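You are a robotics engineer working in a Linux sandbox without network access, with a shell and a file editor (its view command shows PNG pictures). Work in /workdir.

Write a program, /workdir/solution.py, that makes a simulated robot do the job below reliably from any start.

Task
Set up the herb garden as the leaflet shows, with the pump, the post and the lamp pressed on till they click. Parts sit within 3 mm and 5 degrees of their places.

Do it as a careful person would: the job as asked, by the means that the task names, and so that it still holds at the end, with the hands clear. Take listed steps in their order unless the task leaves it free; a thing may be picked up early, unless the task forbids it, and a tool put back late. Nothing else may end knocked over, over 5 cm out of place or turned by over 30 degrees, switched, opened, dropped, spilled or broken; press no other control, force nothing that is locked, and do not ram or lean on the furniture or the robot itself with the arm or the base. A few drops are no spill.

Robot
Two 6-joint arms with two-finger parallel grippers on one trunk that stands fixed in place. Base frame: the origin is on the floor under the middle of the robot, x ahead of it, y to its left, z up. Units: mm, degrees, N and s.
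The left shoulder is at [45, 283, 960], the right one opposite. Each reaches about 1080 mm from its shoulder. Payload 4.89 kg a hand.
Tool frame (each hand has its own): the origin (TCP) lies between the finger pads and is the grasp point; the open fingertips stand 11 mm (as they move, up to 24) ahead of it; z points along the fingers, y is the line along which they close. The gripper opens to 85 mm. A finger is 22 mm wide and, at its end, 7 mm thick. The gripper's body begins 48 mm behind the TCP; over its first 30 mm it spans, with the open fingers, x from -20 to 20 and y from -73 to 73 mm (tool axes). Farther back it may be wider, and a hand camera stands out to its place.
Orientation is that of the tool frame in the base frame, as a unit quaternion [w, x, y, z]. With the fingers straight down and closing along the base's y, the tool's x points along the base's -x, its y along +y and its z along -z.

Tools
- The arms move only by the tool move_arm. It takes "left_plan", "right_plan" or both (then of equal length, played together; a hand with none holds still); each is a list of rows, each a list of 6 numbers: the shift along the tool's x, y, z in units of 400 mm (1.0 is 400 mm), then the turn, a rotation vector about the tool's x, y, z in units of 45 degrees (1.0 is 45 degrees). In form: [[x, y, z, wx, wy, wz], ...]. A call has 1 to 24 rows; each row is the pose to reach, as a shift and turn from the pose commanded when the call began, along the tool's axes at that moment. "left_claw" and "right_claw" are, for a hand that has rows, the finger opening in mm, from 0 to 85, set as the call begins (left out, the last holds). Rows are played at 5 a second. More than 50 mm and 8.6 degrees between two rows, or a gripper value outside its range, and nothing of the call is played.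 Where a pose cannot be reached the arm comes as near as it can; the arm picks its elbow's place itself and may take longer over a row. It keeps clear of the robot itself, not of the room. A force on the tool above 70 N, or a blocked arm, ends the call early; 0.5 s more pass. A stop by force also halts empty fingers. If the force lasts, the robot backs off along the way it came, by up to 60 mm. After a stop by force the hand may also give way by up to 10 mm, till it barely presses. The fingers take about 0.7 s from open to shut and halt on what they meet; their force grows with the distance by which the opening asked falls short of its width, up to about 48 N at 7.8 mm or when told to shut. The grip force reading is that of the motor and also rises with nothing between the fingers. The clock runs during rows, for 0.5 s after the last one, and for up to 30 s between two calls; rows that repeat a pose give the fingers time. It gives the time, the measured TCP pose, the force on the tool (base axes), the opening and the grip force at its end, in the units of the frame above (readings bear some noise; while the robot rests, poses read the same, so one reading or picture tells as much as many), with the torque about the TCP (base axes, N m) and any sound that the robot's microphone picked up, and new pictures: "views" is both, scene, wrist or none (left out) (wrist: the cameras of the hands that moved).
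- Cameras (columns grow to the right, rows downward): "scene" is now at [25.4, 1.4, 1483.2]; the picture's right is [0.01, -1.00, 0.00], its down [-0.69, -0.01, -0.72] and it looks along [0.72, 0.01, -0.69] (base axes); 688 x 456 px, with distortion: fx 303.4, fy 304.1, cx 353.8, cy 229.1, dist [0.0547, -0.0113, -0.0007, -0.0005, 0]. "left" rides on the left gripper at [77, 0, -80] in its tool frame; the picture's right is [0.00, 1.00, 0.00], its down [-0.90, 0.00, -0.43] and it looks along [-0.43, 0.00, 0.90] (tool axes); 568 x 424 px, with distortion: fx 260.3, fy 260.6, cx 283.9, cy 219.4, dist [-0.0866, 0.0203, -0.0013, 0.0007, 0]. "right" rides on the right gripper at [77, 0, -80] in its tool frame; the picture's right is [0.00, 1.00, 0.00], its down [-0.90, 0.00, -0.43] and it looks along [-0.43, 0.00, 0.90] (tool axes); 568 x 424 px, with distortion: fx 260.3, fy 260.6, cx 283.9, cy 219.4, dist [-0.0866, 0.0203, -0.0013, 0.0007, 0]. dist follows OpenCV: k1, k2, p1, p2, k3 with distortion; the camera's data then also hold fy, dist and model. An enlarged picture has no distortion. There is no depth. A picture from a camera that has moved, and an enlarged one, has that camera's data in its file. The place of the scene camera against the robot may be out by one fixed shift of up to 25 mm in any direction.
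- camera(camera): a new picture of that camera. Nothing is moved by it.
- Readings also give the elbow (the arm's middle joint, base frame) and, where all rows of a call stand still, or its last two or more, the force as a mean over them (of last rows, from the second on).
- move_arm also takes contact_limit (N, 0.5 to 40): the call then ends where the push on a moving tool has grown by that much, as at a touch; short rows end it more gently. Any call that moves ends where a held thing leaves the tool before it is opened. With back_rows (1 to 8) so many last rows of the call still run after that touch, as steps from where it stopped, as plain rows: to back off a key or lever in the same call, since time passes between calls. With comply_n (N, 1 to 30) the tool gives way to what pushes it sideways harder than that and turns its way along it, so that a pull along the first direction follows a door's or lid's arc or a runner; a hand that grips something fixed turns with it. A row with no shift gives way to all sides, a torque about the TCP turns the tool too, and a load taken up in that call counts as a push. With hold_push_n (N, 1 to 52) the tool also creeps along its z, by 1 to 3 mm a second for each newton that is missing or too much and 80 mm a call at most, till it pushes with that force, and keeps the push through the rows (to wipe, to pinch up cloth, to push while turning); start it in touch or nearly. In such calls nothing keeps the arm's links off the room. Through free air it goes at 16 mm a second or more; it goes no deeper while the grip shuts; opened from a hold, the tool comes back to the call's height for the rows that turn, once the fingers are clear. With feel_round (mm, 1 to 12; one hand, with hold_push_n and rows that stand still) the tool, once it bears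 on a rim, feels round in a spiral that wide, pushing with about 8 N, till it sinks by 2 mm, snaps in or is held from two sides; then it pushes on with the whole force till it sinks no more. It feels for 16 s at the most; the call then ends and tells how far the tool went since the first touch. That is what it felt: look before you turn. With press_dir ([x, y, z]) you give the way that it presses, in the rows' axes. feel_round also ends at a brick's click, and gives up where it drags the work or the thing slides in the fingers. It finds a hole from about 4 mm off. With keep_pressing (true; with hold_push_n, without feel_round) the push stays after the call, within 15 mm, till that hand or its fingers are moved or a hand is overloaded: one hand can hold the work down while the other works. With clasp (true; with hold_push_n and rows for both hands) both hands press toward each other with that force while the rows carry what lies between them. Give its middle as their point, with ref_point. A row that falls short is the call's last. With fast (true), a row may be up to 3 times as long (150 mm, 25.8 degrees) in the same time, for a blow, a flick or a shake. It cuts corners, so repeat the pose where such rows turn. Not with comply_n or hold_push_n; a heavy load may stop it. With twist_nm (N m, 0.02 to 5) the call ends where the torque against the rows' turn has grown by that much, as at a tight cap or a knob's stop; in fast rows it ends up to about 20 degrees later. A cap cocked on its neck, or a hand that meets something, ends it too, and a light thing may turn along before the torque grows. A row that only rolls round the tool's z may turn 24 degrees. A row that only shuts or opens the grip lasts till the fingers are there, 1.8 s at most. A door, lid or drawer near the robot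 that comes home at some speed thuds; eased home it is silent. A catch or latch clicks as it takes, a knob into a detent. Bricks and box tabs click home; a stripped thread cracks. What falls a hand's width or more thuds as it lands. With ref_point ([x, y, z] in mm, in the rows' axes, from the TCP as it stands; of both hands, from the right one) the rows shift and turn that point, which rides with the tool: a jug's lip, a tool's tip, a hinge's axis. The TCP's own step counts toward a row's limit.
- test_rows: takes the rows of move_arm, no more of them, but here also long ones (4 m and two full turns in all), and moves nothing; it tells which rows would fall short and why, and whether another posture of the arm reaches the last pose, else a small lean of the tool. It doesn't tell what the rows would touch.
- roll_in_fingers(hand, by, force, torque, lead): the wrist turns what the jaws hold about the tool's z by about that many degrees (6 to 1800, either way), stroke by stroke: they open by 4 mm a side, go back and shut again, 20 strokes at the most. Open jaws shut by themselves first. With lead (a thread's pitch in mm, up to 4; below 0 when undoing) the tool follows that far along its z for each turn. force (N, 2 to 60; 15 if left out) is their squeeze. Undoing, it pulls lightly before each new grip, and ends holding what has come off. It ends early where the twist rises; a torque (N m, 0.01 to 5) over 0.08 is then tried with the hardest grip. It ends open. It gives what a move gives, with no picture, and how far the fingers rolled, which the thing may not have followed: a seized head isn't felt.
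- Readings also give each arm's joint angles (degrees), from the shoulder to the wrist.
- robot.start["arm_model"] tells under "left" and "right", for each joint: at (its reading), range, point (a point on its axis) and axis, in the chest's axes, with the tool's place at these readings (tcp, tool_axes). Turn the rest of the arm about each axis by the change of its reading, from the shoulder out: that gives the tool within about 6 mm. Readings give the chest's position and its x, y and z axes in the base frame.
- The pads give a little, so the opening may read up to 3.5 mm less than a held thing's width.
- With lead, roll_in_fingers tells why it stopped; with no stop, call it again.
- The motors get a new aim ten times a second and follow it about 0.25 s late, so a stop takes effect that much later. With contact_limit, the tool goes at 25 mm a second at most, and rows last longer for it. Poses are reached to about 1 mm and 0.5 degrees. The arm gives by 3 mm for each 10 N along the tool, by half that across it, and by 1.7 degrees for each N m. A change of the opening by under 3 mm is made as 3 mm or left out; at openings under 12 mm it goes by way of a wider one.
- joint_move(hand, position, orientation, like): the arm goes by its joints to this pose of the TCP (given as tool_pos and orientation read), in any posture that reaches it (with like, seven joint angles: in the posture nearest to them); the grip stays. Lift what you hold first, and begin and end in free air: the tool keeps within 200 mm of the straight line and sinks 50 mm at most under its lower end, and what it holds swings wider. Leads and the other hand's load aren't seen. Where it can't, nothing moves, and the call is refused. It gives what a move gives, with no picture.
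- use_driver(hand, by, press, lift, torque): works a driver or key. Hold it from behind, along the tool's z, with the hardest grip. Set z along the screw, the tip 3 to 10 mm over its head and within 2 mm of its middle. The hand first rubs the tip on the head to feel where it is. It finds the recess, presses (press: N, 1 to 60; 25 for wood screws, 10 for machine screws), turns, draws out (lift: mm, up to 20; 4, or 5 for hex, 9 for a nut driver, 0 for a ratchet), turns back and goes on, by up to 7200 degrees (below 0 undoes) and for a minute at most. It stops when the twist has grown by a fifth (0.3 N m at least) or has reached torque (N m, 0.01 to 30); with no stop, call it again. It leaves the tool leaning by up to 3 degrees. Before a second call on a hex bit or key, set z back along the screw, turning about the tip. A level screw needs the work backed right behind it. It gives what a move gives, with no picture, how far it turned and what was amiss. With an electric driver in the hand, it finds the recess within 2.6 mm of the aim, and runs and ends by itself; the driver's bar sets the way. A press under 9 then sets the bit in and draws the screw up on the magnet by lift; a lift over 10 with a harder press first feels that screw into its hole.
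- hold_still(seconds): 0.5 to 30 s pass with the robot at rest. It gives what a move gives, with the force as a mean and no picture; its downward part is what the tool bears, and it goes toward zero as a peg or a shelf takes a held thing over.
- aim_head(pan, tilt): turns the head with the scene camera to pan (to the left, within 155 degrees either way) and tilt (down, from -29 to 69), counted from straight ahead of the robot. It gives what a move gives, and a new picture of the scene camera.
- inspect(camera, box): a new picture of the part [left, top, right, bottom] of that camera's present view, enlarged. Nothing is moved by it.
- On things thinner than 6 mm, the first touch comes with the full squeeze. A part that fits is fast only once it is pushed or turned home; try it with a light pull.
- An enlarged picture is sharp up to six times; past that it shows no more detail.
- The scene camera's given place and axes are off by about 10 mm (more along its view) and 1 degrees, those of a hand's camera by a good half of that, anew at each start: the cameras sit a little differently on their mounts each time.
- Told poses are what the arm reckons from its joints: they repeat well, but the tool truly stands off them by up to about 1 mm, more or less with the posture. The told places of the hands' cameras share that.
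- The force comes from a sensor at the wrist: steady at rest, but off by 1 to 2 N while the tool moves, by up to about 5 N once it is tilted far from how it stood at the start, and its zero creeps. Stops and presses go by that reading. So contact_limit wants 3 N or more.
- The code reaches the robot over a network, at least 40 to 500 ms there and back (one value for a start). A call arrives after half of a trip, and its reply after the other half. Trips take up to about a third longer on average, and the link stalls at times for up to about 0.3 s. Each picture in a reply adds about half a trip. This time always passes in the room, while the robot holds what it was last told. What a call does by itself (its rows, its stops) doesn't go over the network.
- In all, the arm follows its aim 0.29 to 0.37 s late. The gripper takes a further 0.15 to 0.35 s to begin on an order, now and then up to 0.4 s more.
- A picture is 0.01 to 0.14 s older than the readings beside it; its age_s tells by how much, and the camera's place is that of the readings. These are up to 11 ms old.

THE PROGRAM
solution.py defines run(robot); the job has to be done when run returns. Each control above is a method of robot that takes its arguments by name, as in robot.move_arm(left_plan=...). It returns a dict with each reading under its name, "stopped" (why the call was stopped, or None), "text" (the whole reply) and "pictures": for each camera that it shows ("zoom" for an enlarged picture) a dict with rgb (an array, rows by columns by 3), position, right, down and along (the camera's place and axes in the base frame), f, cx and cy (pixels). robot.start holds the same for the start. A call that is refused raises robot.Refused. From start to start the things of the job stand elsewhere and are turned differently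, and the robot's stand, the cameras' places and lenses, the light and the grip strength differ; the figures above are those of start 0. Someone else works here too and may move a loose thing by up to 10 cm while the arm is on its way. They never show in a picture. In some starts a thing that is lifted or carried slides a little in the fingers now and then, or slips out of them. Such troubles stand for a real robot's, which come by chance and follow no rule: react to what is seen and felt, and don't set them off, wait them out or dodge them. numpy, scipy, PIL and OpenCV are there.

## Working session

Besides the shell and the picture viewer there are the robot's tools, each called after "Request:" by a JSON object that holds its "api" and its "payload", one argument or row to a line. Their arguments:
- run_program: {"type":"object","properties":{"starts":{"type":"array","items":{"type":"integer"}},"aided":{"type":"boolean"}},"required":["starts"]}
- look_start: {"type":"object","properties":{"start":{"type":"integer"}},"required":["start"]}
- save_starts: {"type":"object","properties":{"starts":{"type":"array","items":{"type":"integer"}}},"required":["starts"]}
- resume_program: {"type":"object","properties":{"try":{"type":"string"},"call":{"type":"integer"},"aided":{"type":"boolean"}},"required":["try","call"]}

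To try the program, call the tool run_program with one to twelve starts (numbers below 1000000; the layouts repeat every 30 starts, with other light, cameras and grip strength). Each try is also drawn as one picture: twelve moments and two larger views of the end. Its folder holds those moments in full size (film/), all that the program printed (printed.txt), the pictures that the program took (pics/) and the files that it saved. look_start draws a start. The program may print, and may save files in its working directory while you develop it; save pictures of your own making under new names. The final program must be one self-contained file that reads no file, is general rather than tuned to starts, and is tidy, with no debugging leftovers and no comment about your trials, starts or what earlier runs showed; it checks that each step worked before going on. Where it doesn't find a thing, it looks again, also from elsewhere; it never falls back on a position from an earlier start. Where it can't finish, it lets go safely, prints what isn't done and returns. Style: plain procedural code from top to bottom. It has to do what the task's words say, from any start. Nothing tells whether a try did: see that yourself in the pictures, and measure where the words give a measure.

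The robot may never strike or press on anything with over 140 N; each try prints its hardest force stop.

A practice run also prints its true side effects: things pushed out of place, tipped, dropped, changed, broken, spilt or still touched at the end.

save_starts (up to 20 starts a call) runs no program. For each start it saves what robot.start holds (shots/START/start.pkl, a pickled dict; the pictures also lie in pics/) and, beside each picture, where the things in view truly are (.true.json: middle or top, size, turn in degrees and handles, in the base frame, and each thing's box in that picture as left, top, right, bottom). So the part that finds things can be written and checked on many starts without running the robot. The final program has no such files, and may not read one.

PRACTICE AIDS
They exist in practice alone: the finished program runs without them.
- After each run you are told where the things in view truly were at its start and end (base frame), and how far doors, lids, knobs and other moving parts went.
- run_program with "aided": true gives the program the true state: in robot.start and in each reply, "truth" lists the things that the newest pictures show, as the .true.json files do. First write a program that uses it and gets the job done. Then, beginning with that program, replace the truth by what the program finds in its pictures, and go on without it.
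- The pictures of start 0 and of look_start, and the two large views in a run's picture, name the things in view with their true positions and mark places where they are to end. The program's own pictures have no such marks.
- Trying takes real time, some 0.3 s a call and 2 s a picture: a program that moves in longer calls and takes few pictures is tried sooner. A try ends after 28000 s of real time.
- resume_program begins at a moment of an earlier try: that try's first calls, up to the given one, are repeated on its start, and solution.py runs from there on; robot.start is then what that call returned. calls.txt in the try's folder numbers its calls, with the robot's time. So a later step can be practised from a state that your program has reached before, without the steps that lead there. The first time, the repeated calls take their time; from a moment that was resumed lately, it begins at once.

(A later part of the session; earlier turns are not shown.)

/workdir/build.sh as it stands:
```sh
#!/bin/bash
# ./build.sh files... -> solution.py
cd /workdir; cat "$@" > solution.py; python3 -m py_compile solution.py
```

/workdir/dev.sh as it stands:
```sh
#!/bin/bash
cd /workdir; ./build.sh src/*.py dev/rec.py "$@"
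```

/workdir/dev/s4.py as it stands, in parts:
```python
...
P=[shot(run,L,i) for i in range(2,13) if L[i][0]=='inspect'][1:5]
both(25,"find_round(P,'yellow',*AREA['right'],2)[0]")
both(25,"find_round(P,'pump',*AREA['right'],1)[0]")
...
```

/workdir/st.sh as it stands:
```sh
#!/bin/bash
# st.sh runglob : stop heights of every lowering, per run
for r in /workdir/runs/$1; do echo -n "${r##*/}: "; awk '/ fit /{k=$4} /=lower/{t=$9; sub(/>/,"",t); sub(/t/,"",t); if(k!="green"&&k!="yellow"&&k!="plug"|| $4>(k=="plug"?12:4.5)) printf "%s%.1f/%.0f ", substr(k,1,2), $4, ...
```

```bash
cd /workdir; export OMP_NUM_THREADS=1; grep -n "fit pump" runs/033_start127/trace.txt | head -2; sed -i 's/both(25,/both(28,/' dev/s4.py; python3 dev/s4.py 2>&1 | tail -20
```

```text
15: 26   38 fit pump None
find_round(P,'yellow',*AREA['right'],2)[0] True
find_round(P,'pump',*AREA['right'],1)[0] True
find_post(P,*AREA['right']) True
find_flat(P,'rack',(650,-430),(950,-130)) True
better_place() is None True
strain_at(where('tank')[None],{k:(holds(k)[0],hold True
hold_options('right',known('pump')[0],place_of('pu True
holds('post','side')+holds('lamp','foot') True
resting_place('right') True
Traceback (most recent call last):
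  File "/workdir/dev/s4.py", line 24, in <module>
    both(329,"route('right',shift(870,50,950)@pointing_down(20),25)")
    ~~~~^^^^^^^^^^^^^^^^^^^^^^^^^^^^^^^^^^^^^^^^^^^^^^^^^^^^^^^^^^^^^
  File "/workdir/dev/s4.py", line 11, in both
    out.append(eval(fn,G,dict(P=[dict(p,maps={}) for p in P])))
               ~~~~^^^^^^^^^^^^^^^^^^^^^^^^^^^^^^^^^^^^^^^^^^^
  File "<string>", line 1, in <module>
  File "/workdir/src/a_base.py", line 283, in route
    raise RuntimeError('the %s hand finds no clear way' % hand)
RuntimeError: the right hand finds no clear way
```

```bash
cd /workdir; export OMP_NUM_THREADS=1; sed -i 's/shift(870,50,950)@pointing_down(20)/shift(720,50,950)@pointing_down(20)/; /^both(28,"\(find_r\|find_p\|find_f\|better\|strain\|hold\)/d; /^both(321/d' dev/s4.py; python3 dev/s4.py 2>&1 | tail -20; ./dev.sh
```

```text
route('right',shift(720,50,950)@pointing_down(20), True
best_twist('right','cap',FILL_HOLE) True
well_held('right',place_of('cap',FILL_HOLE)) True
choose(known('dome'),where('tank'))[1]['pose'] True
find_lamp(P,(720,150),(1080,580)) True
meeting('right',place_of('pump',None)) True
```

Request:
{"api": "run_program", "payload": {
  "starts": [150,153,154,159,162,171,173,174,175,176,178,179]
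}}

```text
start 150: the program ran to its end; ended at 1077 s after 383 calls; force stops 0; side effects: none; picture: runs/035_start150/film.png
truly, at the start (base frame, mm): garden tank middle [845.0, 36.0, 777.0], turned 75.0 degrees; planting deck middle [694.0, 370.0, 756.0], turned -90.0 degrees; green pod basket middle [674.0, -124.0, 759.0], turned 80.0 degrees; peat plug middle [730.0, -172.0, 767.0], turned -90.0 degrees; pod dome middle [792.0, -172.0, 765.0], turned -90.0 degrees; green pod basket middle [607.0, -215.0, 759.0], turned 178.0 degrees; peat plug middle [730.0, -226.0, 767.0], turned -90.0 degrees; pod dome middle [616.0, -334.0, 747.0], turned -91.0 degrees; green pod basket middle [675.0, -334.0, 764.0], turned -90.0 degrees; peat plug middle [730.0, -280.0, 767.0], turned -90.0 degrees; pod dome middle [792.0, -280.0, 765.0], turned -90.0 degrees; yellow pod basket middle [675.0, -226.0, 764.0], turned -90.0 degrees; peat plug middle [730.0, -334.0, 767.0], turned -90.0 degrees; pod dome middle [954.0, -253.0, 747.0], turned 38.0 degrees; yellow pod basket middle [646.0, -438.0, 759.0], turned -36.0 degrees; peat plug middle [730.0, -388.0, 767.0], turned -90.0 degrees
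truly, at the end (base frame, mm): garden tank middle [821.0, 32.0, 777.0], turned 90.0 degrees; planting deck middle [835.0, 33.0, 831.0], turned 90.0 degrees; green pod basket middle [810.0, 33.0, 810.0], turned 97.0 degrees; peat plug middle [860.0, 76.0, 817.0], turned -60.0 degrees; pod dome middle [810.0, 32.0, 846.0], turned -75.0 degrees; green pod basket middle [810.0, 118.0, 810.0], turned 75.0 degrees; peat plug middle [860.0, -9.0, 817.0], turned -75.0 degrees; pod dome middle [810.0, 118.0, 846.0], turned -61.0 degrees; green pod basket middle [811.0, -52.0, 810.0], turned -76.0 degrees; peat plug middle [811.0, 32.0, 817.0], turned -75.0 degrees; pod dome middle [860.0, -9.0, 846.0], turned -75.0 degrees; yellow pod basket middle [861.0, 76.0, 810.0], turned 150.0 degrees; peat plug middle [810.0, -52.0, 817.0], turned -64.0 degrees; pod dome middle [810.0, -52.0, 846.0], turned 53.0 degrees; yellow pod basket middle [860.0, -9.0, 810.0], turned -14.0 degrees; peat plug middle [810.0, 119.0, 817.0], turned -60.0 degrees
The herb garden is set up.
cpu 59

start 153: the program ran to its end; ended at 1307 s after 571 calls; force stops 0; side effects: herb sponge on the floor; picture: runs/035_start153/film.png
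truly, at the start (base frame, mm): garden tank middle [723.0, 79.0, 777.0], turned -175.0 degrees; planting deck middle [689.0, 404.0, 756.0], turned -88.0 degrees; green pod basket middle [799.0, -421.0, 759.0], turned 120.0 degrees; peat plug middle [627.0, -117.0, 762.0], turned 73.0 degrees; pod dome middle [743.0, -123.0, 765.0], turned -176.0 degrees; green pod basket middle [624.0, -268.0, 759.0], turned 65.0 degrees; peat plug middle [628.0, -316.0, 762.0], turned -176.0 degrees; pod dome middle [853.0, -158.0, 765.0], turned -3.0 degrees; green pod basket middle [675.0, -284.0, 764.0], turned -90.0 degrees; peat plug middle [612.0, -209.0, 762.0], turned -43.0 degrees; pod dome middle [930.0, -162.0, 747.0], turned 70.0 degrees; yellow pod basket middle [675.0, -176.0, 764.0], turned -90.0 degrees; peat plug middle [730.0, -284.0, 767.0], turned -90.0 degrees; pod dome middle [792.0, -284.0, 765.0], turned -90.0 degrees; yellow pod basket middle [675.0, -338.0, 764.0], turned -90.0 degrees; peat plug middle [730.0, -338.0, 767.0], turned -90.0 degrees
truly, at the end (base frame, mm): garden tank middle [723.0, 78.0, 777.0], turned -175.0 degrees; planting deck middle [722.0, 91.0, 831.0], turned -175.0 degrees; green pod basket middle [808.0, 75.0, 810.0], turned 154.0 degrees; peat plug middle [640.0, 60.0, 817.0], turned 90.0 degrees; pod dome middle [743.0, -123.0, 765.0], turned -176.0 degrees; green pod basket middle [725.0, 68.0, 810.0], turned 68.0 degrees; peat plug middle [809.0, 74.0, 817.0], turned -139.0 degrees; pod dome middle [853.0, -158.0, 765.0], turned -3.0 degrees; green pod basket middle [640.0, 60.0, 810.0], turned 149.0 degrees; peat plug middle [396.0, -233.0, 10.0], turned -64.0 degrees; pod dome middle [930.0, -162.0, 747.0], turned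 70.0 degrees; yellow pod basket middle [762.0, 121.0, 810.0], turned -178.0 degrees; peat plug middle [762.0, 121.0, 817.0], turned -148.0 degrees; pod dome middle [792.0, -284.0, 765.0], turned -90.0 degrees; yellow pod basket middle [677.0, 114.0, 810.0], turned -56.0 degrees; peat plug middle [725.0, 68.0, 817.0], turned -57.0 degrees
Trying again, as the green has slipped out of the right hand
Trying again, as the plug has slipped out of the right hand
Stopped, as the plug could not be fitted. Not fitted: plug, dome, dome, dome, dome, dome, cap, post, lamp.
cpu 130

start 154: the program ran to its end; ended at 1109 s after 429 calls; force stops 0; side effects: none; picture: runs/035_start154/film.png
truly, at the start (base frame, mm): garden tank middle [791.0, -6.0, 777.0], turned -178.0 degrees; planting deck middle [723.0, 266.0, 756.0], turned -76.0 degrees; green pod basket middle [660.0, -177.0, 759.0], turned -36.0 degrees; peat plug middle [730.0, -222.0, 767.0], turned -90.0 degrees; pod dome middle [792.0, -222.0, 765.0], turned -90.0 degrees; green pod basket middle [608.0, -318.0, 759.0], turned -120.0 degrees; peat plug middle [730.0, -276.0, 767.0], turned -90.0 degrees; pod dome middle [792.0, -276.0, 765.0], turned -90.0 degrees; green pod basket middle [675.0, -384.0, 764.0], turned -90.0 degrees; peat plug middle [730.0, -330.0, 767.0], turned -90.0 degrees; pod dome middle [670.0, -297.0, 765.0], turned 171.0 degrees; yellow pod basket middle [617.0, -377.0, 759.0], turned 176.0 degrees; peat plug middle [608.0, -261.0, 762.0], turned 10.0 degrees; pod dome middle [746.0, -411.0, 765.0], turned 179.0 degrees; yellow pod basket middle [675.0, -438.0, 764.0], turned -90.0 degrees; peat plug middle [687.0, -488.0, 762.0], turned 146.0 degrees
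truly, at the end (base frame, mm): garden tank middle [772.0, -8.0, 777.0], turned -178.0 degrees; planting deck middle [772.0, 6.0, 831.0], turned -178.0 degrees; green pod basket middle [773.0, -19.0, 810.0], turned -4.0 degrees; peat plug middle [814.0, 34.0, 817.0], turned -73.0 degrees; pod dome middle [858.0, -16.0, 846.0], turned -13.0 degrees; green pod basket middle [858.0, -16.0, 810.0], turned 167.0 degrees; peat plug middle [688.0, -20.0, 817.0], turned -73.0 degrees; pod dome middle [815.0, 33.0, 846.0], turned -73.0 degrees; green pod basket middle [687.0, -20.0, 810.0], turned -57.0 degrees; peat plug middle [773.0, -18.0, 817.0], turned -73.0 degrees; pod dome middle [773.0, -19.0, 846.0], turned -143.0 degrees; yellow pod basket middle [814.0, 33.0, 810.0], turned -153.0 degrees; peat plug middle [858.0, -16.0, 817.0], turned 33.0 degrees; pod dome middle [688.0, -20.0, 846.0], turned -148.0 degrees; yellow pod basket middle [728.0, 30.0, 810.0], turned -55.0 degrees; peat plug middle [728.0, 30.0, 817.0], turned -160.0 degrees
The herb garden is set up.
cpu 72

start 159: the program ran to its end; ended at 910 s after 372 calls; force stops 0; side effects: none; picture: runs/035_start159/film.png
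truly, at the start (base frame, mm): garden tank middle [718.0, 33.0, 777.0], turned 127.0 degrees; planting deck middle [728.0, 380.0, 756.0], turned -85.0 degrees; green pod basket middle [675.0, -172.0, 764.0], turned -90.0 degrees; peat plug middle [730.0, -172.0, 767.0], turned -90.0 degrees; pod dome middle [868.0, -417.0, 765.0], turned 139.0 degrees; green pod basket middle [675.0, -280.0, 764.0], turned -90.0 degrees; peat plug middle [730.0, -226.0, 767.0], turned -90.0 degrees; pod dome middle [792.0, -226.0, 765.0], turned -90.0 degrees; green pod basket middle [611.0, -303.0, 759.0], turned -22.0 degrees; peat plug middle [628.0, -220.0, 762.0], turned 100.0 degrees; pod dome middle [922.0, -191.0, 747.0], turned -153.0 degrees; yellow pod basket middle [675.0, -226.0, 764.0], turned -90.0 degrees; peat plug middle [730.0, -334.0, 767.0], turned -90.0 degrees; pod dome middle [792.0, -334.0, 765.0], turned -90.0 degrees; yellow pod basket middle [675.0, -388.0, 764.0], turned -90.0 degrees; peat plug middle [748.0, -438.0, 762.0], turned -9.0 degrees
truly, at the end (base frame, mm): garden tank middle [718.0, 36.0, 777.0], turned 127.0 degrees; planting deck middle [730.0, 44.0, 831.0], turned 127.0 degrees; green pod basket middle [659.0, 98.0, 810.0], turned -69.0 degrees; peat plug middle [776.0, 26.0, 817.0], turned -83.0 degrees; pod dome middle [762.0, -37.0, 846.0], turned 160.0 degrees; green pod basket middle [710.0, 30.0, 810.0], turned -70.0 degrees; peat plug middle [725.0, 95.0, 817.0], turned -68.0 degrees; pod dome middle [659.0, 97.0, 846.0], turned -68.0 degrees; green pod basket middle [762.0, -38.0, 810.0], turned -1.0 degrees; peat plug middle [710.0, 29.0, 817.0], turned 132.0 degrees; pod dome middle [710.0, 30.0, 846.0], turned -131.0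 degrees; yellow pod basket middle [725.0, 94.0, 810.0], turned -68.0 degrees; peat plug middle [659.0, 97.0, 817.0], turned -52.0 degrees; pod dome middle [725.0, 94.0, 846.0], turned -53.0 degrees; yellow pod basket middle [776.0, 27.0, 810.0], turned -49.0 degrees; peat plug middle [761.0, -38.0, 817.0], turned 34.0 degrees
The herb garden is set up.
cpu 66

start 162: the program ran to its end; ended at 1144 s after 446 calls; force stops 0; side effects: none; picture: runs/035_start162/film.png
truly, at the start (base frame, mm): garden tank middle [815.0, 73.0, 777.0], turned 8.0 degrees; planting deck middle [739.0, 432.0, 756.0], turned -84.0 degrees; green pod basket middle [725.0, -122.0, 764.0], turned -90.0 degrees; peat plug middle [941.0, -388.0, 762.0], turned 138.0 degrees; pod dome middle [842.0, -122.0, 765.0], turned -90.0 degrees; green pod basket middle [653.0, -211.0, 759.0], turned 174.0 degrees; peat plug middle [975.0, -192.0, 762.0], turned 4.0 degrees; pod dome middle [842.0, -176.0, 765.0], turned -90.0 degrees; green pod basket middle [725.0, -284.0, 764.0], turned -90.0 degrees; peat plug middle [661.0, -305.0, 762.0], turned 146.0 degrees; pod dome middle [842.0, -230.0, 765.0], turned -90.0 degrees; yellow pod basket middle [657.0, -156.0, 759.0], turned 173.0 degrees; peat plug middle [780.0, -284.0, 767.0], turned -90.0 degrees; pod dome middle [842.0, -284.0, 765.0], turned -90.0 degrees; yellow pod basket middle [682.0, -362.0, 759.0], turned 98.0 degrees; peat plug middle [780.0, -338.0, 767.0], turned -90.0 degrees
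truly, at the end (base frame, mm): garden tank middle [812.0, 70.0, 777.0], turned 8.0 degrees; planting deck middle [815.0, 56.0, 831.0], turned 8.0 degrees; green pod basket middle [896.0, 91.0, 810.0], turned -81.0 degrees; peat plug middle [811.0, 82.0, 817.0], turned 170.0 degrees; pod dome middle [776.0, 25.0, 846.0], turned -83.0 degrees; green pod basket middle [728.0, 69.0, 810.0], turned -164.0 degrees; peat plug middle [860.0, 36.0, 817.0], turned 123.0 degrees; pod dome middle [811.0, 81.0, 846.0], turned -68.0 degrees; green pod basket middle [811.0, 81.0, 810.0], turned -172.0 degrees; peat plug middle [727.0, 69.0, 817.0], turned 166.0 degrees; pod dome middle [728.0, 70.0, 846.0], turned -68.0 degrees; yellow pod basket middle [860.0, 37.0, 810.0], turned 45.0 degrees; peat plug middle [896.0, 91.0, 817.0], turned 146.0 degrees; pod dome middle [897.0, 90.0, 846.0], turned -67.0 degrees; yellow pod basket middle [775.0, 25.0, 810.0], turned 122.0 degrees; peat plug middle [776.0, 25.0, 817.0], turned -67.0 degrees
The herb garden is set up.
cpu 79

start 171: the program ran to its end; ended at 860 s after 332 calls; force stops 0; side effects: herb basket on the floor; picture: runs/035_start171/film.png
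truly, at the start (base frame, mm): garden tank middle [857.0, 75.0, 777.0], turned -87.0 degrees; planting deck middle [739.0, 398.0, 756.0], turned -88.0 degrees; green pod basket middle [725.0, -122.0, 764.0], turned -90.0 degrees; peat plug middle [780.0, -122.0, 767.0], turned -90.0 degrees; pod dome middle [842.0, -122.0, 765.0], turned -90.0 degrees; green pod basket middle [660.0, -200.0, 759.0], turned -136.0 degrees; peat plug middle [780.0, -176.0, 767.0], turned -90.0 degrees; pod dome middle [842.0, -176.0, 765.0], turned -90.0 degrees; green pod basket middle [651.0, -269.0, 759.0], turned 41.0 degrees; peat plug middle [727.0, -176.0, 767.0], turned -144.0 degrees; pod dome middle [842.0, -230.0, 765.0], turned -90.0 degrees; yellow pod basket middle [675.0, -135.0, 759.0], turned 179.0 degrees; peat plug middle [780.0, -284.0, 767.0], turned -90.0 degrees; pod dome middle [982.0, -188.0, 747.0], turned -25.0 degrees; yellow pod basket middle [725.0, -338.0, 764.0], turned -90.0 degrees; peat plug middle [948.0, -388.0, 762.0], turned 34.0 degrees
truly, at the end (base frame, mm): garden tank middle [853.0, 74.0, 777.0], turned -87.0 degrees; planting deck middle [840.0, 73.0, 831.0], turned -87.0 degrees; green pod basket middle [863.0, 74.0, 810.0], turned 60.0 degrees; peat plug middle [780.0, -122.0, 767.0], turned -90.0 degrees; pod dome middle [842.0, -122.0, 765.0], turned -90.0 degrees; green pod basket middle [867.0, -10.0, 810.0], turned 124.0 degrees; peat plug middle [780.0, -176.0, 767.0], turned -90.0 degrees; pod dome middle [842.0, -176.0, 765.0], turned -90.0 degrees; green pod basket middle [859.0, 159.0, 810.0], turned -92.0 degrees; peat plug middle [727.0, -176.0, 767.0], turned -144.0 degrees; pod dome middle [842.0, -230.0, 765.0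], turned -90.0 degrees; yellow pod basket middle [1052.0, -53.0, 13.0], turned -93.0 degrees; peat plug middle [780.0, -284.0, 767.0], turned -90.0 degrees; pod dome middle [982.0, -188.0, 747.0], turned -25.0 degrees; yellow pod basket middle [810.0, 115.0, 810.0], turned -57.0 degrees; peat plug middle [948.0, -388.0, 762.0], turned 34.0 degrees
Stopped, as the yellow could not be fitted. Not fitted: yellow, plug, plug, plug, plug, plug, dome, dome, dome, dome, dome, cap, post, lamp.
cpu 77

start 173: the program ran to its end; ended at 1210 s after 432 calls; force stops 0; side effects: none; picture: runs/035_start173/film.png
truly, at the start (base frame, mm): garden tank middle [803.0, 122.0, 777.0], turned 179.0 degrees; planting deck middle [726.0, 434.0, 756.0], turned -91.0 degrees; green pod basket middle [725.0, -122.0, 764.0], turned -90.0 degrees; peat plug middle [779.0, -81.0, 762.0], turned -118.0 degrees; pod dome middle [887.0, -2.0, 747.0], turned -163.0 degrees; green pod basket middle [725.0, -230.0, 764.0], turned -90.0 degrees; peat plug middle [1002.0, -194.0, 762.0], turned -91.0 degrees; pod dome middle [842.0, -176.0, 765.0], turned -90.0 degrees; green pod basket middle [725.0, -284.0, 764.0], turned -90.0 degrees; peat plug middle [670.0, -150.0, 762.0], turned 69.0 degrees; pod dome middle [655.0, -252.0, 747.0], turned -37.0 degrees; yellow pod basket middle [725.0, -176.0, 764.0], turned -90.0 degrees; peat plug middle [780.0, -284.0, 767.0], turned -90.0 degrees; pod dome middle [942.0, -184.0, 765.0], turned -8.0 degrees; yellow pod basket middle [697.0, -389.0, 759.0], turned 40.0 degrees; peat plug middle [676.0, -331.0, 762.0], turned -12.0 degrees
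truly, at the end (base frame, mm): garden tank middle [802.0, 121.0, 777.0], turned 179.0 degrees; planting deck middle [802.0, 134.0, 831.0], turned 179.0 degrees; green pod basket middle [886.0, 108.0, 810.0], turned 120.0 degrees; peat plug middle [844.0, 159.0, 817.0], turned -109.0 degrees; pod dome middle [759.0, 161.0, 846.0], turned 148.0 degrees; green pod basket middle [801.0, 110.0, 810.0], turned 132.0 degrees; peat plug middle [760.0, 161.0, 817.0], turned -62.0 degrees; pod dome middle [801.0, 109.0, 846.0], turned 164.0 degrees; green pod basket middle [716.0, 112.0, 810.0], turned -61.0 degrees; peat plug middle [716.0, 112.0, 817.0], turned 79.0 degrees; pod dome middle [885.0, 108.0, 846.0], turned -23.0 degrees; yellow pod basket middle [759.0, 161.0, 810.0], turned -64.0 degrees; peat plug middle [886.0, 109.0, 817.0], turned 149.0 degrees; pod dome middle [845.0, 159.0, 846.0], turned -2.0 degrees; yellow pod basket middle [845.0, 159.0, 810.0], turned 85.0 degrees; peat plug middle [801.0, 110.0, 817.0], turned 9.0 degrees
Trying again, as the dome has slipped out of the right hand
The herb garden is set up.
cpu 83

start 174: the program ran to its end; ended at 973 s after 419 calls; force stops 0; side effects: none; picture: runs/035_start174/film.png
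truly, at the start (base frame, mm): garden tank middle [879.0, 36.0, 777.0], turned -31.0 degrees; planting deck middle [756.0, 354.0, 756.0], turned -84.0 degrees; green pod basket middle [677.0, -160.0, 759.0], turned -7.0 degrees; peat plug middle [780.0, -172.0, 767.0], turned -90.0 degrees; pod dome middle [842.0, -172.0, 765.0], turned -90.0 degrees; green pod basket middle [725.0, -280.0, 764.0], turned -90.0 degrees; peat plug middle [658.0, -270.0, 762.0], turned -32.0 degrees; pod dome middle [842.0, -226.0, 765.0], turned -90.0 degrees; green pod basket middle [725.0, -334.0, 764.0], turned -90.0 degrees; peat plug middle [666.0, -338.0, 762.0], turned -157.0 degrees; pod dome middle [842.0, -280.0, 765.0], turned -90.0 degrees; yellow pod basket middle [725.0, -226.0, 764.0], turned -90.0 degrees; peat plug middle [780.0, -334.0, 767.0], turned -90.0 degrees; pod dome middle [1008.0, -241.0, 747.0], turned 24.0 degrees; yellow pod basket middle [764.0, -435.0, 759.0], turned -28.0 degrees; peat plug middle [780.0, -388.0, 767.0], turned -90.0 degrees
truly, at the end (base frame, mm): garden tank middle [832.0, 17.0, 777.0], turned -2.0 degrees; planting deck middle [832.0, 3.0, 831.0], turned -1.0 degrees; green pod basket middle [747.0, 29.0, 810.0], turned 5.0 degrees; peat plug middle [874.0, -25.0, 817.0], turned 163.0 degrees; pod dome middle [833.0, 26.0, 846.0], turned 178.0 degrees; green pod basket middle [917.0, 23.0, 810.0], turned 177.0 degrees; peat plug middle [833.0, 27.0, 817.0], turned -20.0 degrees; pod dome middle [747.0, 29.0, 846.0], turned -77.0 degrees; green pod basket middle [832.0, 26.0, 810.0], turned -120.0 degrees; peat plug middle [747.0, 30.0, 817.0], turned -141.0 degrees; pod dome middle [917.0, 23.0, 846.0], turned -77.0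 degrees; yellow pod basket middle [873.0, -25.0, 810.0], turned 171.0 degrees; peat plug middle [918.0, 24.0, 817.0], turned 148.0 degrees; pod dome middle [873.0, -24.0, 846.0], turned 37.0 degrees; yellow pod basket middle [789.0, -23.0, 810.0], turned 0.0 degrees; peat plug middle [789.0, -22.0, 817.0], turned -62.0 degrees
Trying again, as the left hand cannot bring the deck to its place
The herb garden is set up.
cpu 71

start 175: the program ran to its end; ended at 929 s after 381 calls; force stops 0; side effects: none; picture: runs/035_start175/film.png
truly, at the start (base frame, mm): garden tank middle [768.0, 98.0, 777.0], turned -166.0 degrees; planting deck middle [708.0, 455.0, 756.0], turned -97.0 degrees; green pod basket middle [675.0, -122.0, 764.0], turned -90.0 degrees; peat plug middle [730.0, -122.0, 767.0], turned -90.0 degrees; pod dome middle [792.0, -122.0, 765.0], turned -90.0 degrees; green pod basket middle [603.0, -157.0, 759.0], turned 50.0 degrees; peat plug middle [730.0, -176.0, 767.0], turned -90.0 degrees; pod dome middle [933.0, -162.0, 747.0], turned -50.0 degrees; green pod basket middle [675.0, -284.0, 764.0], turned -90.0 degrees; peat plug middle [730.0, -230.0, 767.0], turned -90.0 degrees; pod dome middle [848.0, -181.0, 765.0], turned 8.0 degrees; yellow pod basket middle [609.0, -319.0, 759.0], turned -87.0 degrees; peat plug middle [730.0, -284.0, 767.0], turned -90.0 degrees; pod dome middle [618.0, -255.0, 747.0], turned -164.0 degrees; yellow pod basket middle [630.0, -372.0, 759.0], turned -78.0 degrees; peat plug middle [730.0, -338.0, 767.0], turned -90.0 degrees
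truly, at the end (base frame, mm): garden tank middle [769.0, 97.0, 777.0], turned -166.0 degrees; planting deck middle [766.0, 110.0, 831.0], turned -166.0 degrees; green pod basket middle [689.0, 67.0, 810.0], turned -78.0 degrees; peat plug middle [719.0, 126.0, 817.0], turned -77.0 degrees; pod dome middle [689.0, 66.0, 846.0], turned -76.0 degrees; green pod basket middle [772.0, 86.0, 810.0], turned 95.0 degrees; peat plug middle [689.0, 67.0, 817.0], turned -76.0 degrees; pod dome middle [718.0, 125.0, 846.0], turned -78.0 degrees; green pod basket middle [854.0, 106.0, 810.0], turned -62.0 degrees; peat plug middle [800.0, 146.0, 817.0], turned 148.0 degrees; pod dome middle [801.0, 146.0, 846.0], turned 22.0 degrees; yellow pod basket middle [801.0, 146.0, 810.0], turned -49.0 degrees; peat plug middle [854.0, 107.0, 817.0], turned 164.0 degrees; pod dome middle [772.0, 86.0, 846.0], turned -106.0 degrees; yellow pod basket middle [718.0, 126.0, 810.0], turned -36.0 degrees; peat plug middle [772.0, 87.0, 818.0], turned -61.0 degrees
The herb garden is set up.
cpu 67

start 176: the program ran to its end; ended at 1401 s after 588 calls; force stops 0; side effects: none; picture: runs/035_start176/film.png
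truly, at the start (base frame, mm): garden tank middle [757.0, 67.0, 777.0], turned 176.0 degrees; planting deck middle [708.0, 437.0, 756.0], turned -93.0 degrees; green pod basket middle [675.0, -122.0, 764.0], turned -90.0 degrees; peat plug middle [730.0, -122.0, 767.0], turned -90.0 degrees; pod dome middle [792.0, -122.0, 765.0], turned -90.0 degrees; green pod basket middle [933.0, -139.0, 759.0], turned -8.0 degrees; peat plug middle [676.0, -283.0, 767.0], turned -94.0 degrees; pod dome middle [745.0, -218.0, 765.0], turned 70.0 degrees; green pod basket middle [605.0, -297.0, 759.0], turned -112.0 degrees; peat plug middle [627.0, -238.0, 762.0], turned -146.0 degrees; pod dome middle [921.0, -199.0, 747.0], turned -3.0 degrees; yellow pod basket middle [614.0, -167.0, 759.0], turned -157.0 degrees; peat plug middle [674.0, -176.0, 767.0], turned 136.0 degrees; pod dome middle [792.0, -284.0, 765.0], turned -90.0 degrees; yellow pod basket middle [631.0, -364.0, 759.0], turned -61.0 degrees; peat plug middle [730.0, -338.0, 767.0], turned -90.0 degrees
truly, at the end (base frame, mm): garden tank middle [755.0, 25.0, 777.0], turned 175.0 degrees; planting deck middle [756.0, 39.0, 831.0], turned 175.0 degrees; green pod basket middle [755.0, 15.0, 810.0], turned -67.0 degrees; peat plug middle [716.0, 69.0, 817.0], turned -80.0 degrees; pod dome middle [839.0, 8.0, 846.0], turned -81.0 degrees; green pod basket middle [669.0, 23.0, 810.0], turned -51.0 degrees; peat plug middle [669.0, 23.0, 817.0], turned -72.0 degrees; pod dome middle [755.0, 15.0, 846.0], turned 116.0 degrees; green pod basket middle [839.0, 8.0, 810.0], turned 169.0 degrees; peat plug middle [839.0, 8.0, 817.0], turned -135.0 degrees; pod dome middle [716.0, 69.0, 846.0], turned 22.0 degrees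; yellow pod basket middle [716.0, 69.0, 810.0], turned -79.0 degrees; peat plug middle [802.0, 61.0, 817.0], turned 56.0 degrees; pod dome middle [669.0, 23.0, 846.0], turned -66.0 degrees; yellow pod basket middle [801.0, 61.0, 810.0], turned -28.0 degrees; peat plug middle [755.0, 15.0, 817.0], turned -65.0 degrees
Trying again, as the green has slipped out of the right hand
Trying again, as the green has slipped out of the right hand
Trying again, as the yellow does not go into its place
Trying again, as the dome has slipped out of the right hand
The herb garden is set up.
cpu 121

start 178: the program ran to its end; ended at 1044 s after 434 calls; force stops 0; side effects: none; picture: runs/035_start178/film.png
truly, at the start (base frame, mm): garden tank middle [810.0, -23.0, 777.0], turned -102.0 degrees; planting deck middle [768.0, 323.0, 756.0], turned -80.0 degrees; green pod basket middle [725.0, -222.0, 764.0], turned -90.0 degrees; peat plug middle [780.0, -222.0, 767.0], turned -90.0 degrees; pod dome middle [842.0, -222.0, 765.0], turned -90.0 degrees; green pod basket middle [671.0, -394.0, 759.0], turned 167.0 degrees; peat plug middle [780.0, -276.0, 767.0], turned -90.0 degrees; pod dome middle [842.0, -276.0, 765.0], turned -90.0 degrees; green pod basket middle [725.0, -384.0, 764.0], turned -90.0 degrees; peat plug middle [663.0, -318.0, 762.0], turned -146.0 degrees; pod dome middle [842.0, -330.0, 765.0], turned -90.0 degrees; yellow pod basket middle [667.0, -261.0, 759.0], turned -173.0 degrees; peat plug middle [780.0, -384.0, 767.0], turned -90.0 degrees; pod dome middle [842.0, -384.0, 765.0], turned -90.0 degrees; yellow pod basket middle [769.0, -487.0, 759.0], turned 140.0 degrees; peat plug middle [780.0, -438.0, 767.0], turned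 -90.0 degrees
truly, at the end (base frame, mm): garden tank middle [811.0, -25.0, 777.0], turned -101.0 degrees; planting deck middle [797.0, -22.0, 831.0], turned -101.0 degrees; green pod basket middle [804.0, -110.0, 810.0], turned -86.0 degrees; peat plug middle [804.0, -111.0, 817.0], turned -86.0 degrees; pod dome middle [836.0, 56.0, 846.0], turned -116.0 degrees; green pod basket middle [837.0, 56.0, 810.0], turned 79.0 degrees; peat plug middle [821.0, -27.0, 817.0], turned -71.0 degrees; pod dome middle [804.0, -110.0, 846.0], turned -71.0 degrees; green pod basket middle [821.0, -27.0, 810.0], turned -54.0 degrees; peat plug middle [836.0, 56.0, 817.0], turned -110.0 degrees; pod dome middle [780.0, 24.0, 846.0], turned -71.0 degrees; yellow pod basket middle [780.0, 24.0, 810.0], turned -156.0 degrees; peat plug middle [781.0, 24.0, 817.0], turned -56.0 degrees; pod dome middle [820.0, -26.0, 846.0], turned -26.0 degrees; yellow pod basket middle [763.0, -59.0, 810.0], turned 173.0 degrees; peat plug middle [763.0, -59.0, 817.0], turned -55.0 degrees
The herb garden is set up.
cpu 77

start 179: the program ran to its end; ended at 922 s after 393 calls; force stops 0; side effects: none; picture: runs/035_start179/film.png
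truly, at the start (base frame, mm): garden tank middle [772.0, 114.0, 777.0], turned 176.0 degrees; planting deck middle [702.0, 432.0, 756.0], turned -90.0 degrees; green pod basket middle [871.0, -379.0, 759.0], turned -123.0 degrees; peat plug middle [708.0, -134.0, 767.0], turned -78.0 degrees; pod dome middle [769.0, -121.0, 765.0], turned -78.0 degrees; green pod basket middle [612.0, -281.0, 759.0], turned -27.0 degrees; peat plug middle [720.0, -187.0, 767.0], turned -78.0 degrees; pod dome middle [780.0, -174.0, 765.0], turned -78.0 degrees; green pod basket middle [602.0, -155.0, 759.0], turned 9.0 degrees; peat plug middle [954.0, -146.0, 762.0], turned 163.0 degrees; pod dome middle [791.0, -227.0, 765.0], turned -78.0 degrees; yellow pod basket middle [919.0, -202.0, 759.0], turned -18.0 degrees; peat plug middle [742.0, -292.0, 767.0], turned -78.0 degrees; pod dome middle [681.0, -254.0, 765.0], turned -114.0 degrees; yellow pod basket middle [626.0, -367.0, 759.0], turned 102.0 degrees; peat plug middle [633.0, -91.0, 762.0], turned -170.0 degrees
truly, at the end (base frame, mm): garden tank middle [770.0, 113.0, 777.0], turned 176.0 degrees; planting deck middle [771.0, 127.0, 831.0], turned 176.0 degrees; green pod basket middle [685.0, 109.0, 810.0], turned -82.0 degrees; peat plug middle [816.0, 150.0, 817.0], turned 170.0 degrees; pod dome middle [816.0, 150.0, 846.0], turned 128.0 degrees; green pod basket middle [769.0, 103.0, 810.0], turned 13.0 degrees; peat plug middle [770.0, 102.0, 817.0], turned -54.0 degrees; pod dome middle [685.0, 110.0, 846.0], turned -51.0 degrees; green pod basket middle [854.0, 97.0, 810.0], turned -96.0 degrees; peat plug middle [730.0, 156.0, 817.0], turned -168.0 degrees; pod dome middle [770.0, 102.0, 846.0],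 turned -51.0 degrees; yellow pod basket middle [731.0, 156.0, 810.0], turned 85.0 degrees; peat plug middle [855.0, 97.0, 817.0], turned -165.0 degrees; pod dome middle [854.0, 97.0, 846.0], turned -114.0 degrees; yellow pod basket middle [816.0, 150.0, 810.0], turned -96.0 degrees; peat plug middle [685.0, 109.0, 817.0], turned -162.0 degrees
Trying again, as the green has slipped out of the right hand
The herb garden is set up.
cpu 71
```

```bash
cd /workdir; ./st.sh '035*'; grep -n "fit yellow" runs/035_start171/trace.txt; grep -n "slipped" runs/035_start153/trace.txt
```

```text
035_start150: pu11.7/3 de7.2/12 SD do-0.6/12 do-0.3/0 do-0.5/12 do-0.8/12 do-1.9/12 ca-1.2/24 po1.3/1 la3.4/0 
035_start153: P! S pu7.1/0 de1.9/0 SLIP S P! S P! S SLIP S S 
035_start154: SD pu5.8/12 de1.3/0 do-0.3/12 do-0.4/1 do-0.5/1 do0.4/0 do-0.8/12 P! S ca0.0/24 po1.0/0 la1.2/12 
035_start159: pu8.3/0 de6.2/0 do-1.4/0 do-1.3/0 do-0.7/1 do-1.0/0 do-0.5/0 ca-0.9/24 po0.0/0 la18.8/1 
035_start162: pu7.3/0 de1.5/0 SD do0.4/0 do0.5/12 do7.2/24 do7.6/24 do7.2/24 do7.9/24 do7.8/24 do8.8/24 do8.1/24 do7.8/24 do6.1/24 do7.1/24 do8.9/24 do8.8/24 do8.9/24 do8.4/24 do-1.2/24 do-0.3/1 do-1.2/12 SD ca5.6/28 po0.4/24 la2.0/12 
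035_start171: pu7.5/1 de7.1/1 P! S S 
035_start173: P! S pu8.2/0 de1.2/0 do0.1/24 do0.0/12 do-0.6/1 SLIP S SD do-0.1/24 do-0.9/12 ca-0.5/24 po2.5/12 la2.5/0 
035_start174: pu8.6/0 SD de0.7/0 do-1.3/0 do-0.9/12 do-0.4/24 do-1.6/0 do0.2/24 ca10.3/24 po3.1/24 la2.7/12 
035_start175: pu8.2/0 de6.3/0 do0.1/24 do-1.1/0 do-0.7/0 P! S do-0.7/24 SD do-1.1/0 ca-0.7/24 po1.9/12 la2.1/0 
035_start176: SD pu7.5/0 de1.1/1 P! S SD SLIP S SD SLIP S ye49.0/12 ye48.4/13 ye49.3/12 ye48.3/12 ye47.6/12 ye47.5/12 ye48.6/12 ye48.5/13 ye48.1/12 ye48.5/12 ye47.8/12 ye47.0/12 ye46.9/12 ye48.0/12 ye48.2/12 SD P! S do-0.5/0 SLIP S do-0.5/0 do-1.1/0 do-0.9/12 do-1.3/1 ca-2.0/13 po3.3/0 la16.9/6 
035_start178: SD P! S pu7.1/0 de5.5/0 do-0.1/11 do0.1/0 do-0.1/0 do0.2/0 P! S SD SD do-1.7/0 ca6.1/24 po1.7/24 la19.4/24 
035_start179: pu10.4/23 de1.7/0 gr7.4/24 SLIP P! S do-0.8/24 do-0.7/0 do-1.1/0 do-1.9/12 do-1.2/12 ca3.6/12 po2.2/12 la1.8/0 
112:132  377 fit yellow [-42.50 -26]
146:244  645  =tick_off None fit yellow True
147:244  645 fit yellow [42.50 -26]
92:117  282  PRINT Trying again, as the green has slipped out of the right hand
261:365  839  PRINT Trying again, as the plug has slipped out of the right hand
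```

```bash
cd /workdir; sed -n 98,150p runs/035_start171/trace.txt | cut -c1-175
```

```text
120  343  pick right green<659.2 -200.8 730.2 y0.0 t0.3> <868.0 -11.9 781.7 y-87.0 t0.0>
123  351   =fit_loose True green<659.6 -201.1 730.3 y0.0 t0.2> s0.71 b0.81
125  358   =clasp True <664.1 -199.7 801.4 y-165.3 t167.8> F[-0.6  0.3  0.3] w33.2 g18
126  361  =pick True 
126  361  =well_held True 
126  361  insert right green [85 24]
128  366    =fit_load 0.93 green<-10.5 0.2 70.5 y-164.8 t167.7>
128  366    =fit_garden True <839.4 72.7 825.1 y-87.0 t0.0> s0.83
129  368   =line_up <868.1 -15.6 852.8 y92.8 t167.8> 
130  374   =lower 1.93 <868.1 -15.8 854.7 y92.9 t167.7> F[-0.3  0.3  0. ] w33.2 g18
131  377  =release <867.8 -11.1 783.6 y-101.9 t0.0> <868.4 -15.6 909.7 y92.9 t167.7> F[-0.3  0.3 -0.6] w44.4 g0
132  377   =shows True green n1 s0.74 [ 0.1 -0.1 -0.1  0.  -0.   0. ]
132  377  =sits True 
132  377  =tick_off None fit green True
132  377 fit yellow [-42.50 -26]
132  377  =choose [right yellow<673.8 -135.0 729.9 y0.0 t0.1>] 
132  377  pick right yellow<673.8 -135.0 729.9 y0.0 t0.1> <811.2 113.8 781.7 y-87.0 t0.0>
134  383   =fit_loose False yellow<673.8 -135.0 729.9 y0.0 t0.1> s0.14 b0.07
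134  383     ! move_arm stopped= [array([ 695.6, -171.6,  904.7])] heard=thud, thud
138  390   =fit_loose False yellow<673.8 -135.0 729.9 y0.0 t0.1> s0.07 b0.03
138  390  =pick False 
138  390  search right yellow [ 673.8 -135.   758.6]
144  401   =list_parts None [yellow<724.0 -338.8 735.0 y0.0 t0.1>]
150  417   =list_parts None [yellow<724.0 -338.8 735.0 y0.0 t0.1>]
160  437   =list_parts None [yellow<723.8 -338.9 735.6 y0.0 t0.1>]
171  462   =list_parts None [yellow<723.8 -338.9 735.6 y0.0 t0.1>]
180  484   =list_parts None [yellow<724.1 -338.5 733.9 y-0.0 t0.0>]
187  498   =list_parts None [yellow<724.1 -338.5 733.9 y-0.0 t0.0>]
195  515   =list_parts None [yellow<724.1 -338.5 733.9 y-0.0 t0.0>]
201  528   =list_parts None [yellow<724.1 -338.5 733.9 y-0.0 t0.0>]
210  554   =list_parts None [yellow<724.1 -338.5 733.9 y-0.0 t0.0>]
216  569   =list_parts None [yellow<724.1 -338.5 733.9 y-0.0 t0.0>]
224  591   =list_parts None [yellow<724.1 -338.5 733.9 y-0.0 t0.0>]
231  609   =list_parts None [yellow<724.1 -338.5 733.9 y-0.0 t0.0>]
231  609  =choose [right yellow<724.1 -338.5 733.9 y-0.0 t0.0>] 
231  609  pick right yellow<724.1 -338.5 733.9 y-0.0 t0.0> <811.2 113.8 781.7 y-87.0 t0.0>
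235  619   =fit_loose True yellow<724.5 -338.6 734.0 y0.0 t0.1> s0.63 b0.74
237  626   =clasp True <719.8 -338.4 805.6 y180.0 t168.1> F[-0.5  0.4  2.2] w34.0 g18
238  628  =pick True 
238  628  =well_held True 
238  628  insert right yellow [-42.50 -26]
240  634    =fit_load 0.92 yellow<10.0 0.0 70.9 y180.0 t168.0>
240  634    =fit_garden True <838.8 71.8 824.5 y-86.9 t0.0> s0.81
241  636   =line_up <806.4 110.2 852.5 y-146.9 t168.0> 
242  642   =lower 1.89 <806.3 110.7 854.4 y-146.7 t167.8> F[0.4 1.  1.4] w34.0 g18
243  645  =release <810.8 113.4 783.0 y33.3 t0.2> <806.0 110.6 909.3 y-146.7 t167.8> F[-0.4  1.   1.2] w44.0 g0
244  645   =shows True yellow n1 s0.80 [-0.6 -0.4 -0.1  0.1 -0.1 -0. ]
244  645  =sits True 
244  645  =tick_off None fit yellow True
244  645 fit yellow [42.50 -26]
244  645  search right yellow [ 835. -280.]
250  656   =list_parts None []
256  671   =list_parts None []
```

```bash
cd /workdir; sed -n 250,275p runs/035_start153/trace.txt | cut -c1-175; for r in runs/035*; do echo == $r; grep -B3 -A3 "=pick False" $r/trace.txt | grep -v "search\|choose" | cut -c1-150; done | head -120
```

```text
358  823  =tamp True <638.6 60.2 916.3 y-145.3 t179.6> F[ 0.2  0.4 -0.4] w0.0 g41
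358  823  =tick_off None fit plug True
358  823 fit plug [-42.50 -26]
358  823  =choose [right plug<729.6 -284.4 735.0 y-0.0 t0.0>] 
358  823  pick right plug<729.6 -284.4 735.0 y-0.0 t0.0> <762.3 119.7 785.9 y-175.6 t0.0>
361  828   =fit_loose True plug<728.9 -284.4 734.8 y0.0 t0.0> s0.72 b0.76
363  834   =clasp True <723.9 -284.6 807.8 y179.6 t167.8> F[-0.3 -0.3  0. ] w20.6 g33
364  837  =pick True 
364  837  =well_held True 
364  837  insert right plug [-42.50 -26]
364  837      ! move_arm stopped=row 5 (right hand): the held thing left the tool; [array([ 724.5, -274.4,  941.6])] heard=None
365  839  PRINT Trying again, as the plug has slipped out of the right hand
366  842  =release <729.8 -274.0 868.6 y1.2 t0.4> <724.2 -274.3 997.2 y-179.2 t167.6> F[-0.3  0.4 -0.7] w30.4 g0
366  842  search right plug [ 729.8 -274.   868.6]
373  858   =list_parts None [plug<730.0 -284.6 734.7 y-0.0 t0.2>]
379  873   =list_parts None [plug<730.0 -284.6 734.7 y-0.0 t0.2>]
390  892   =list_parts None [plug<730.0 -284.8 735.7 y0.0 t0.1>]
400  913   =list_parts None [plug<730.0 -284.8 735.7 y0.0 t0.1>]
408  932   =list_parts None [plug<730.3 -284.3 734.2 y0.0 t0.1>]
414  944   =list_parts None [plug<729.7 -284.6 734.9 y0.0 t0.1>]
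422  961   =list_parts None [plug<729.7 -284.6 734.9 y0.0 t0.1>]
429  976   =list_parts None [plug<729.7 -284.6 734.9 y0.0 t0.1>]
438 1000   =list_parts None [plug<729.7 -284.6 734.9 y0.0 t0.1>]
445 1017   =list_parts None [plug<729.7 -284.6 734.9 y0.0 t0.1>]
453 1035   =list_parts None [plug<729.7 -284.6 734.9 y0.0 t0.1>]
460 1051   =list_parts None [plug<729.7 -284.6 734.9 y0.0 t0.1>]
== runs/035_start150
== runs/035_start153
 31   76   =fit_loose True pump<963.3 -295.8 745.8 y-121.1 t89.5> s0.64 b0.79
 33   78   =fit_loose True pump<963.3 -295.8 745.6 y-120.3 t89.3> s0.43 b0.52
 35   85   =clasp False <955.1 -310.8 760.3 y60.5 t179.4> F[ 0.   0.  -0.3] w0.0 g46
 37   89  =pick False 
 44  101   =list_parts None [pump<974.8 -372.2 746.1 y-121.1 t89.6>]
--
137  330  pick right green<638.7 -263.4 741.7 y135.2 t85.3> <639.2 61.2 781.5 y-175.6 t0.0>
141  337   =fit_loose True green<639.5 -264.4 745.0 y135.7 t86.5> s0.42 b0.52
143  342   =fit_loose True green<641.3 -265.8 746.3 y139.8 t88.0> s0.41 b0.50
146  349  =pick False 
152  358   =list_parts None [green<645.9 -260.1 760.4 y-33.2 t104.6>]
--
225  529  pick right plug<612.6 -209.2 729.7 y0.0 t0.1> <723.9 67.1 785.7 y-175.5 t0.0>
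227  532   =fit_loose False plug<612.6 -209.2 729.7 y0.0 t0.1> s0.09 b0.11
231  538   =fit_loose False plug<612.6 -209.2 729.7 y0.0 t0.1> s0.04 b-0.00
231  538  =pick False 
237  548   =list_parts None [plug<730.2 -285.1 734.7 y0.0 t0.1> plug<730.0 -339.3 734.8 y0.0 t0.2> plug<627.2 -117.2 728.8 y-0.0 t0.1>]
243  562   =list_parts None [plug<730.2 -285.1 734.7 y0.0 t0.1> plug<730.0 -339.3 734.8 y0.0 t0.2> plug<627.2 -117.2 728.8 y-0.0 t0.1>]
== runs/035_start154
343  877  pick right cap<938.4 -207.4 729.3 y-0.0 t0.0> <667.5 32.6 817.0 y-178.5 t0.1>
346  887   =fit_loose True cap<936.9 -207.4 729.0 y-0.0 t0.0> s0.71 b0.85
348  893   =clasp False <937.1 -206.9 769.5 y-180.0 t179.6> F[0.1 0.1 0.8] w18.9 g0
350  898  =pick False 
356  908   =list_parts None [cap<973.4 -169.2 729.7 y0.0 t0.0>]
== runs/035_start159
== runs/035_start162
== runs/035_start171
134  383   =fit_loose False yellow<673.8 -135.0 729.9 y0.0 t0.1> s0.14 b0.07
134  383     ! move_arm stopped= [array([ 695.6, -171.6,  904.7])] heard=thud, thud
138  390   =fit_loose False yellow<673.8 -135.0 729.9 y0.0 t0.1> s0.07 b0.03
138  390  =pick False 
144  401   =list_parts None [yellow<724.0 -338.8 735.0 y0.0 t0.1>]
150  417   =list_parts None [yellow<724.0 -338.8 735.0 y0.0 t0.1>]
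== runs/035_start173
 33   88   =fit_loose True pump<968.6 -308.6 747.3 y-68.8 t89.7> s0.71 b0.77
 35   95   =fit_loose True pump<969.0 -308.2 746.4 y-56.0 t89.4> s0.67 b0.75
 37  103   =clasp False <1002.1 -350.1 761.8 y129.9 t160.7> F[-0.7 -0.1  0. ] w26.7 g56
 39  107  =pick False 
 45  124   =list_parts None [pump<970.7 -307.0 745.4 y-45.6 t89.5>]
== runs/035_start174
== runs/035_start175
267  654  pick right dome<933.7 -163.4 729.8 y-0.0 t0.1> <800.8 145.1 829.6 y-166.2 t0.1>
269  659   =fit_loose False dome<933.7 -163.4 729.8 y-0.0 t0.1> s0.06 b0.03
273  666   =fit_loose False dome<933.7 -163.4 729.8 y-0.0 t0.1> s0.01 b0.01
273  666  =pick False 
279  678   =list_parts None [dome<1015.7 -184.0 729.8 y0.0 t0.1> dome<848.3 -181.3 748.5 y-0.0 t0.1>]
== runs/035_start176
117  287  pick right green<933.4 -139.0 729.4 y0.0 t0.2> <838.4 7.3 781.4 y175.5 t0.0>
121  299   =fit_loose True green<932.9 -138.6 729.2 y0.0 t0.2> s0.77 b0.87
123  305   =clasp False <927.8 -138.9 800.4 y-165.0 t167.6> F[0.4 0.2 0.7] w29.7 g0
125  309  =pick False 
132  321   =list_parts None [green<604.9 -296.1 730.1 y0.0 t0.1> green<675.1 -121.9 735.6 y0.0 t0.1> green<1035.7 -187.6 738.7 y151.7 t81.8>]
--
298  700  pick left yellow<705.0 175.0 730.0 y15.0 t0.0> <714.5 66.2 781.6 y175.4 t0.0>
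301  709   =fit_loose False yellow<705.0 175.0 730.0 y15.0 t0.0> s0.20 b0.24
305  714   =fit_loose False yellow<705.0 175.0 730.0 y15.0 t0.0> s0.27 b0.27
305  714  =pick False 
311  724   =list_parts None [yellow<722.1 180.0 737.8 y-165.2 t81.0>]
== runs/035_start178
 41  108  pick right pump<880.6 -142.0 747.0 y-60.0 t90.0> <790.9 84.4 743.2 y-102.3 t0.1>
 45  115   =fit_loose False pump<880.6 -142.0 747.0 y-60.0 t90.0> s0.31 b0.32
 45  115  =pick False 
 52  126   =list_parts None [pump<884.1 -150.4 746.1 y-150.0 t90.4>]
--
308  734   =fit_loose True dome<1009.7 -557.2 730.4 y-0.0 t0.1> s0.38 b0.68
309  738      ! move_arm stopped=row 3 (right hand): the held thing left the tool; [array([1005.4, -549.7,  762.8])] heard=None
311  742   =clasp False <1005.4 -549.7 762.8 y120.0 t155.7> F[ 0.  -0.2  2. ] w39.3 g0
313  745  =pick False 
320  759   =list_parts None [dome<1016.0 -568.7 748.1 y-60.0 t90.6>]
== runs/035_start179
222  540  pick right dome<680.5 -254.5 748.8 y0.0 t0.1> <853.6 97.1 829.2 y176.2 t0.0>
225  547   =fit_loose False dome<680.5 -254.5 748.8 y0.0 t0.1> s0.16 b0.08
229  553   =fit_loose False dome<680.5 -254.5 748.8 y0.0 t0.1> s0.13 b0.07
229  553  =pick False 
235  562   =list_parts None [dome<767.2 -445.0 765.5 y-180.0 t179.9> dome<727.5 -216.5 748.1 y0.0 t0.1> dome<791.5 -226.5 748.4 y-0.0 t0.1> dome<780.2
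```

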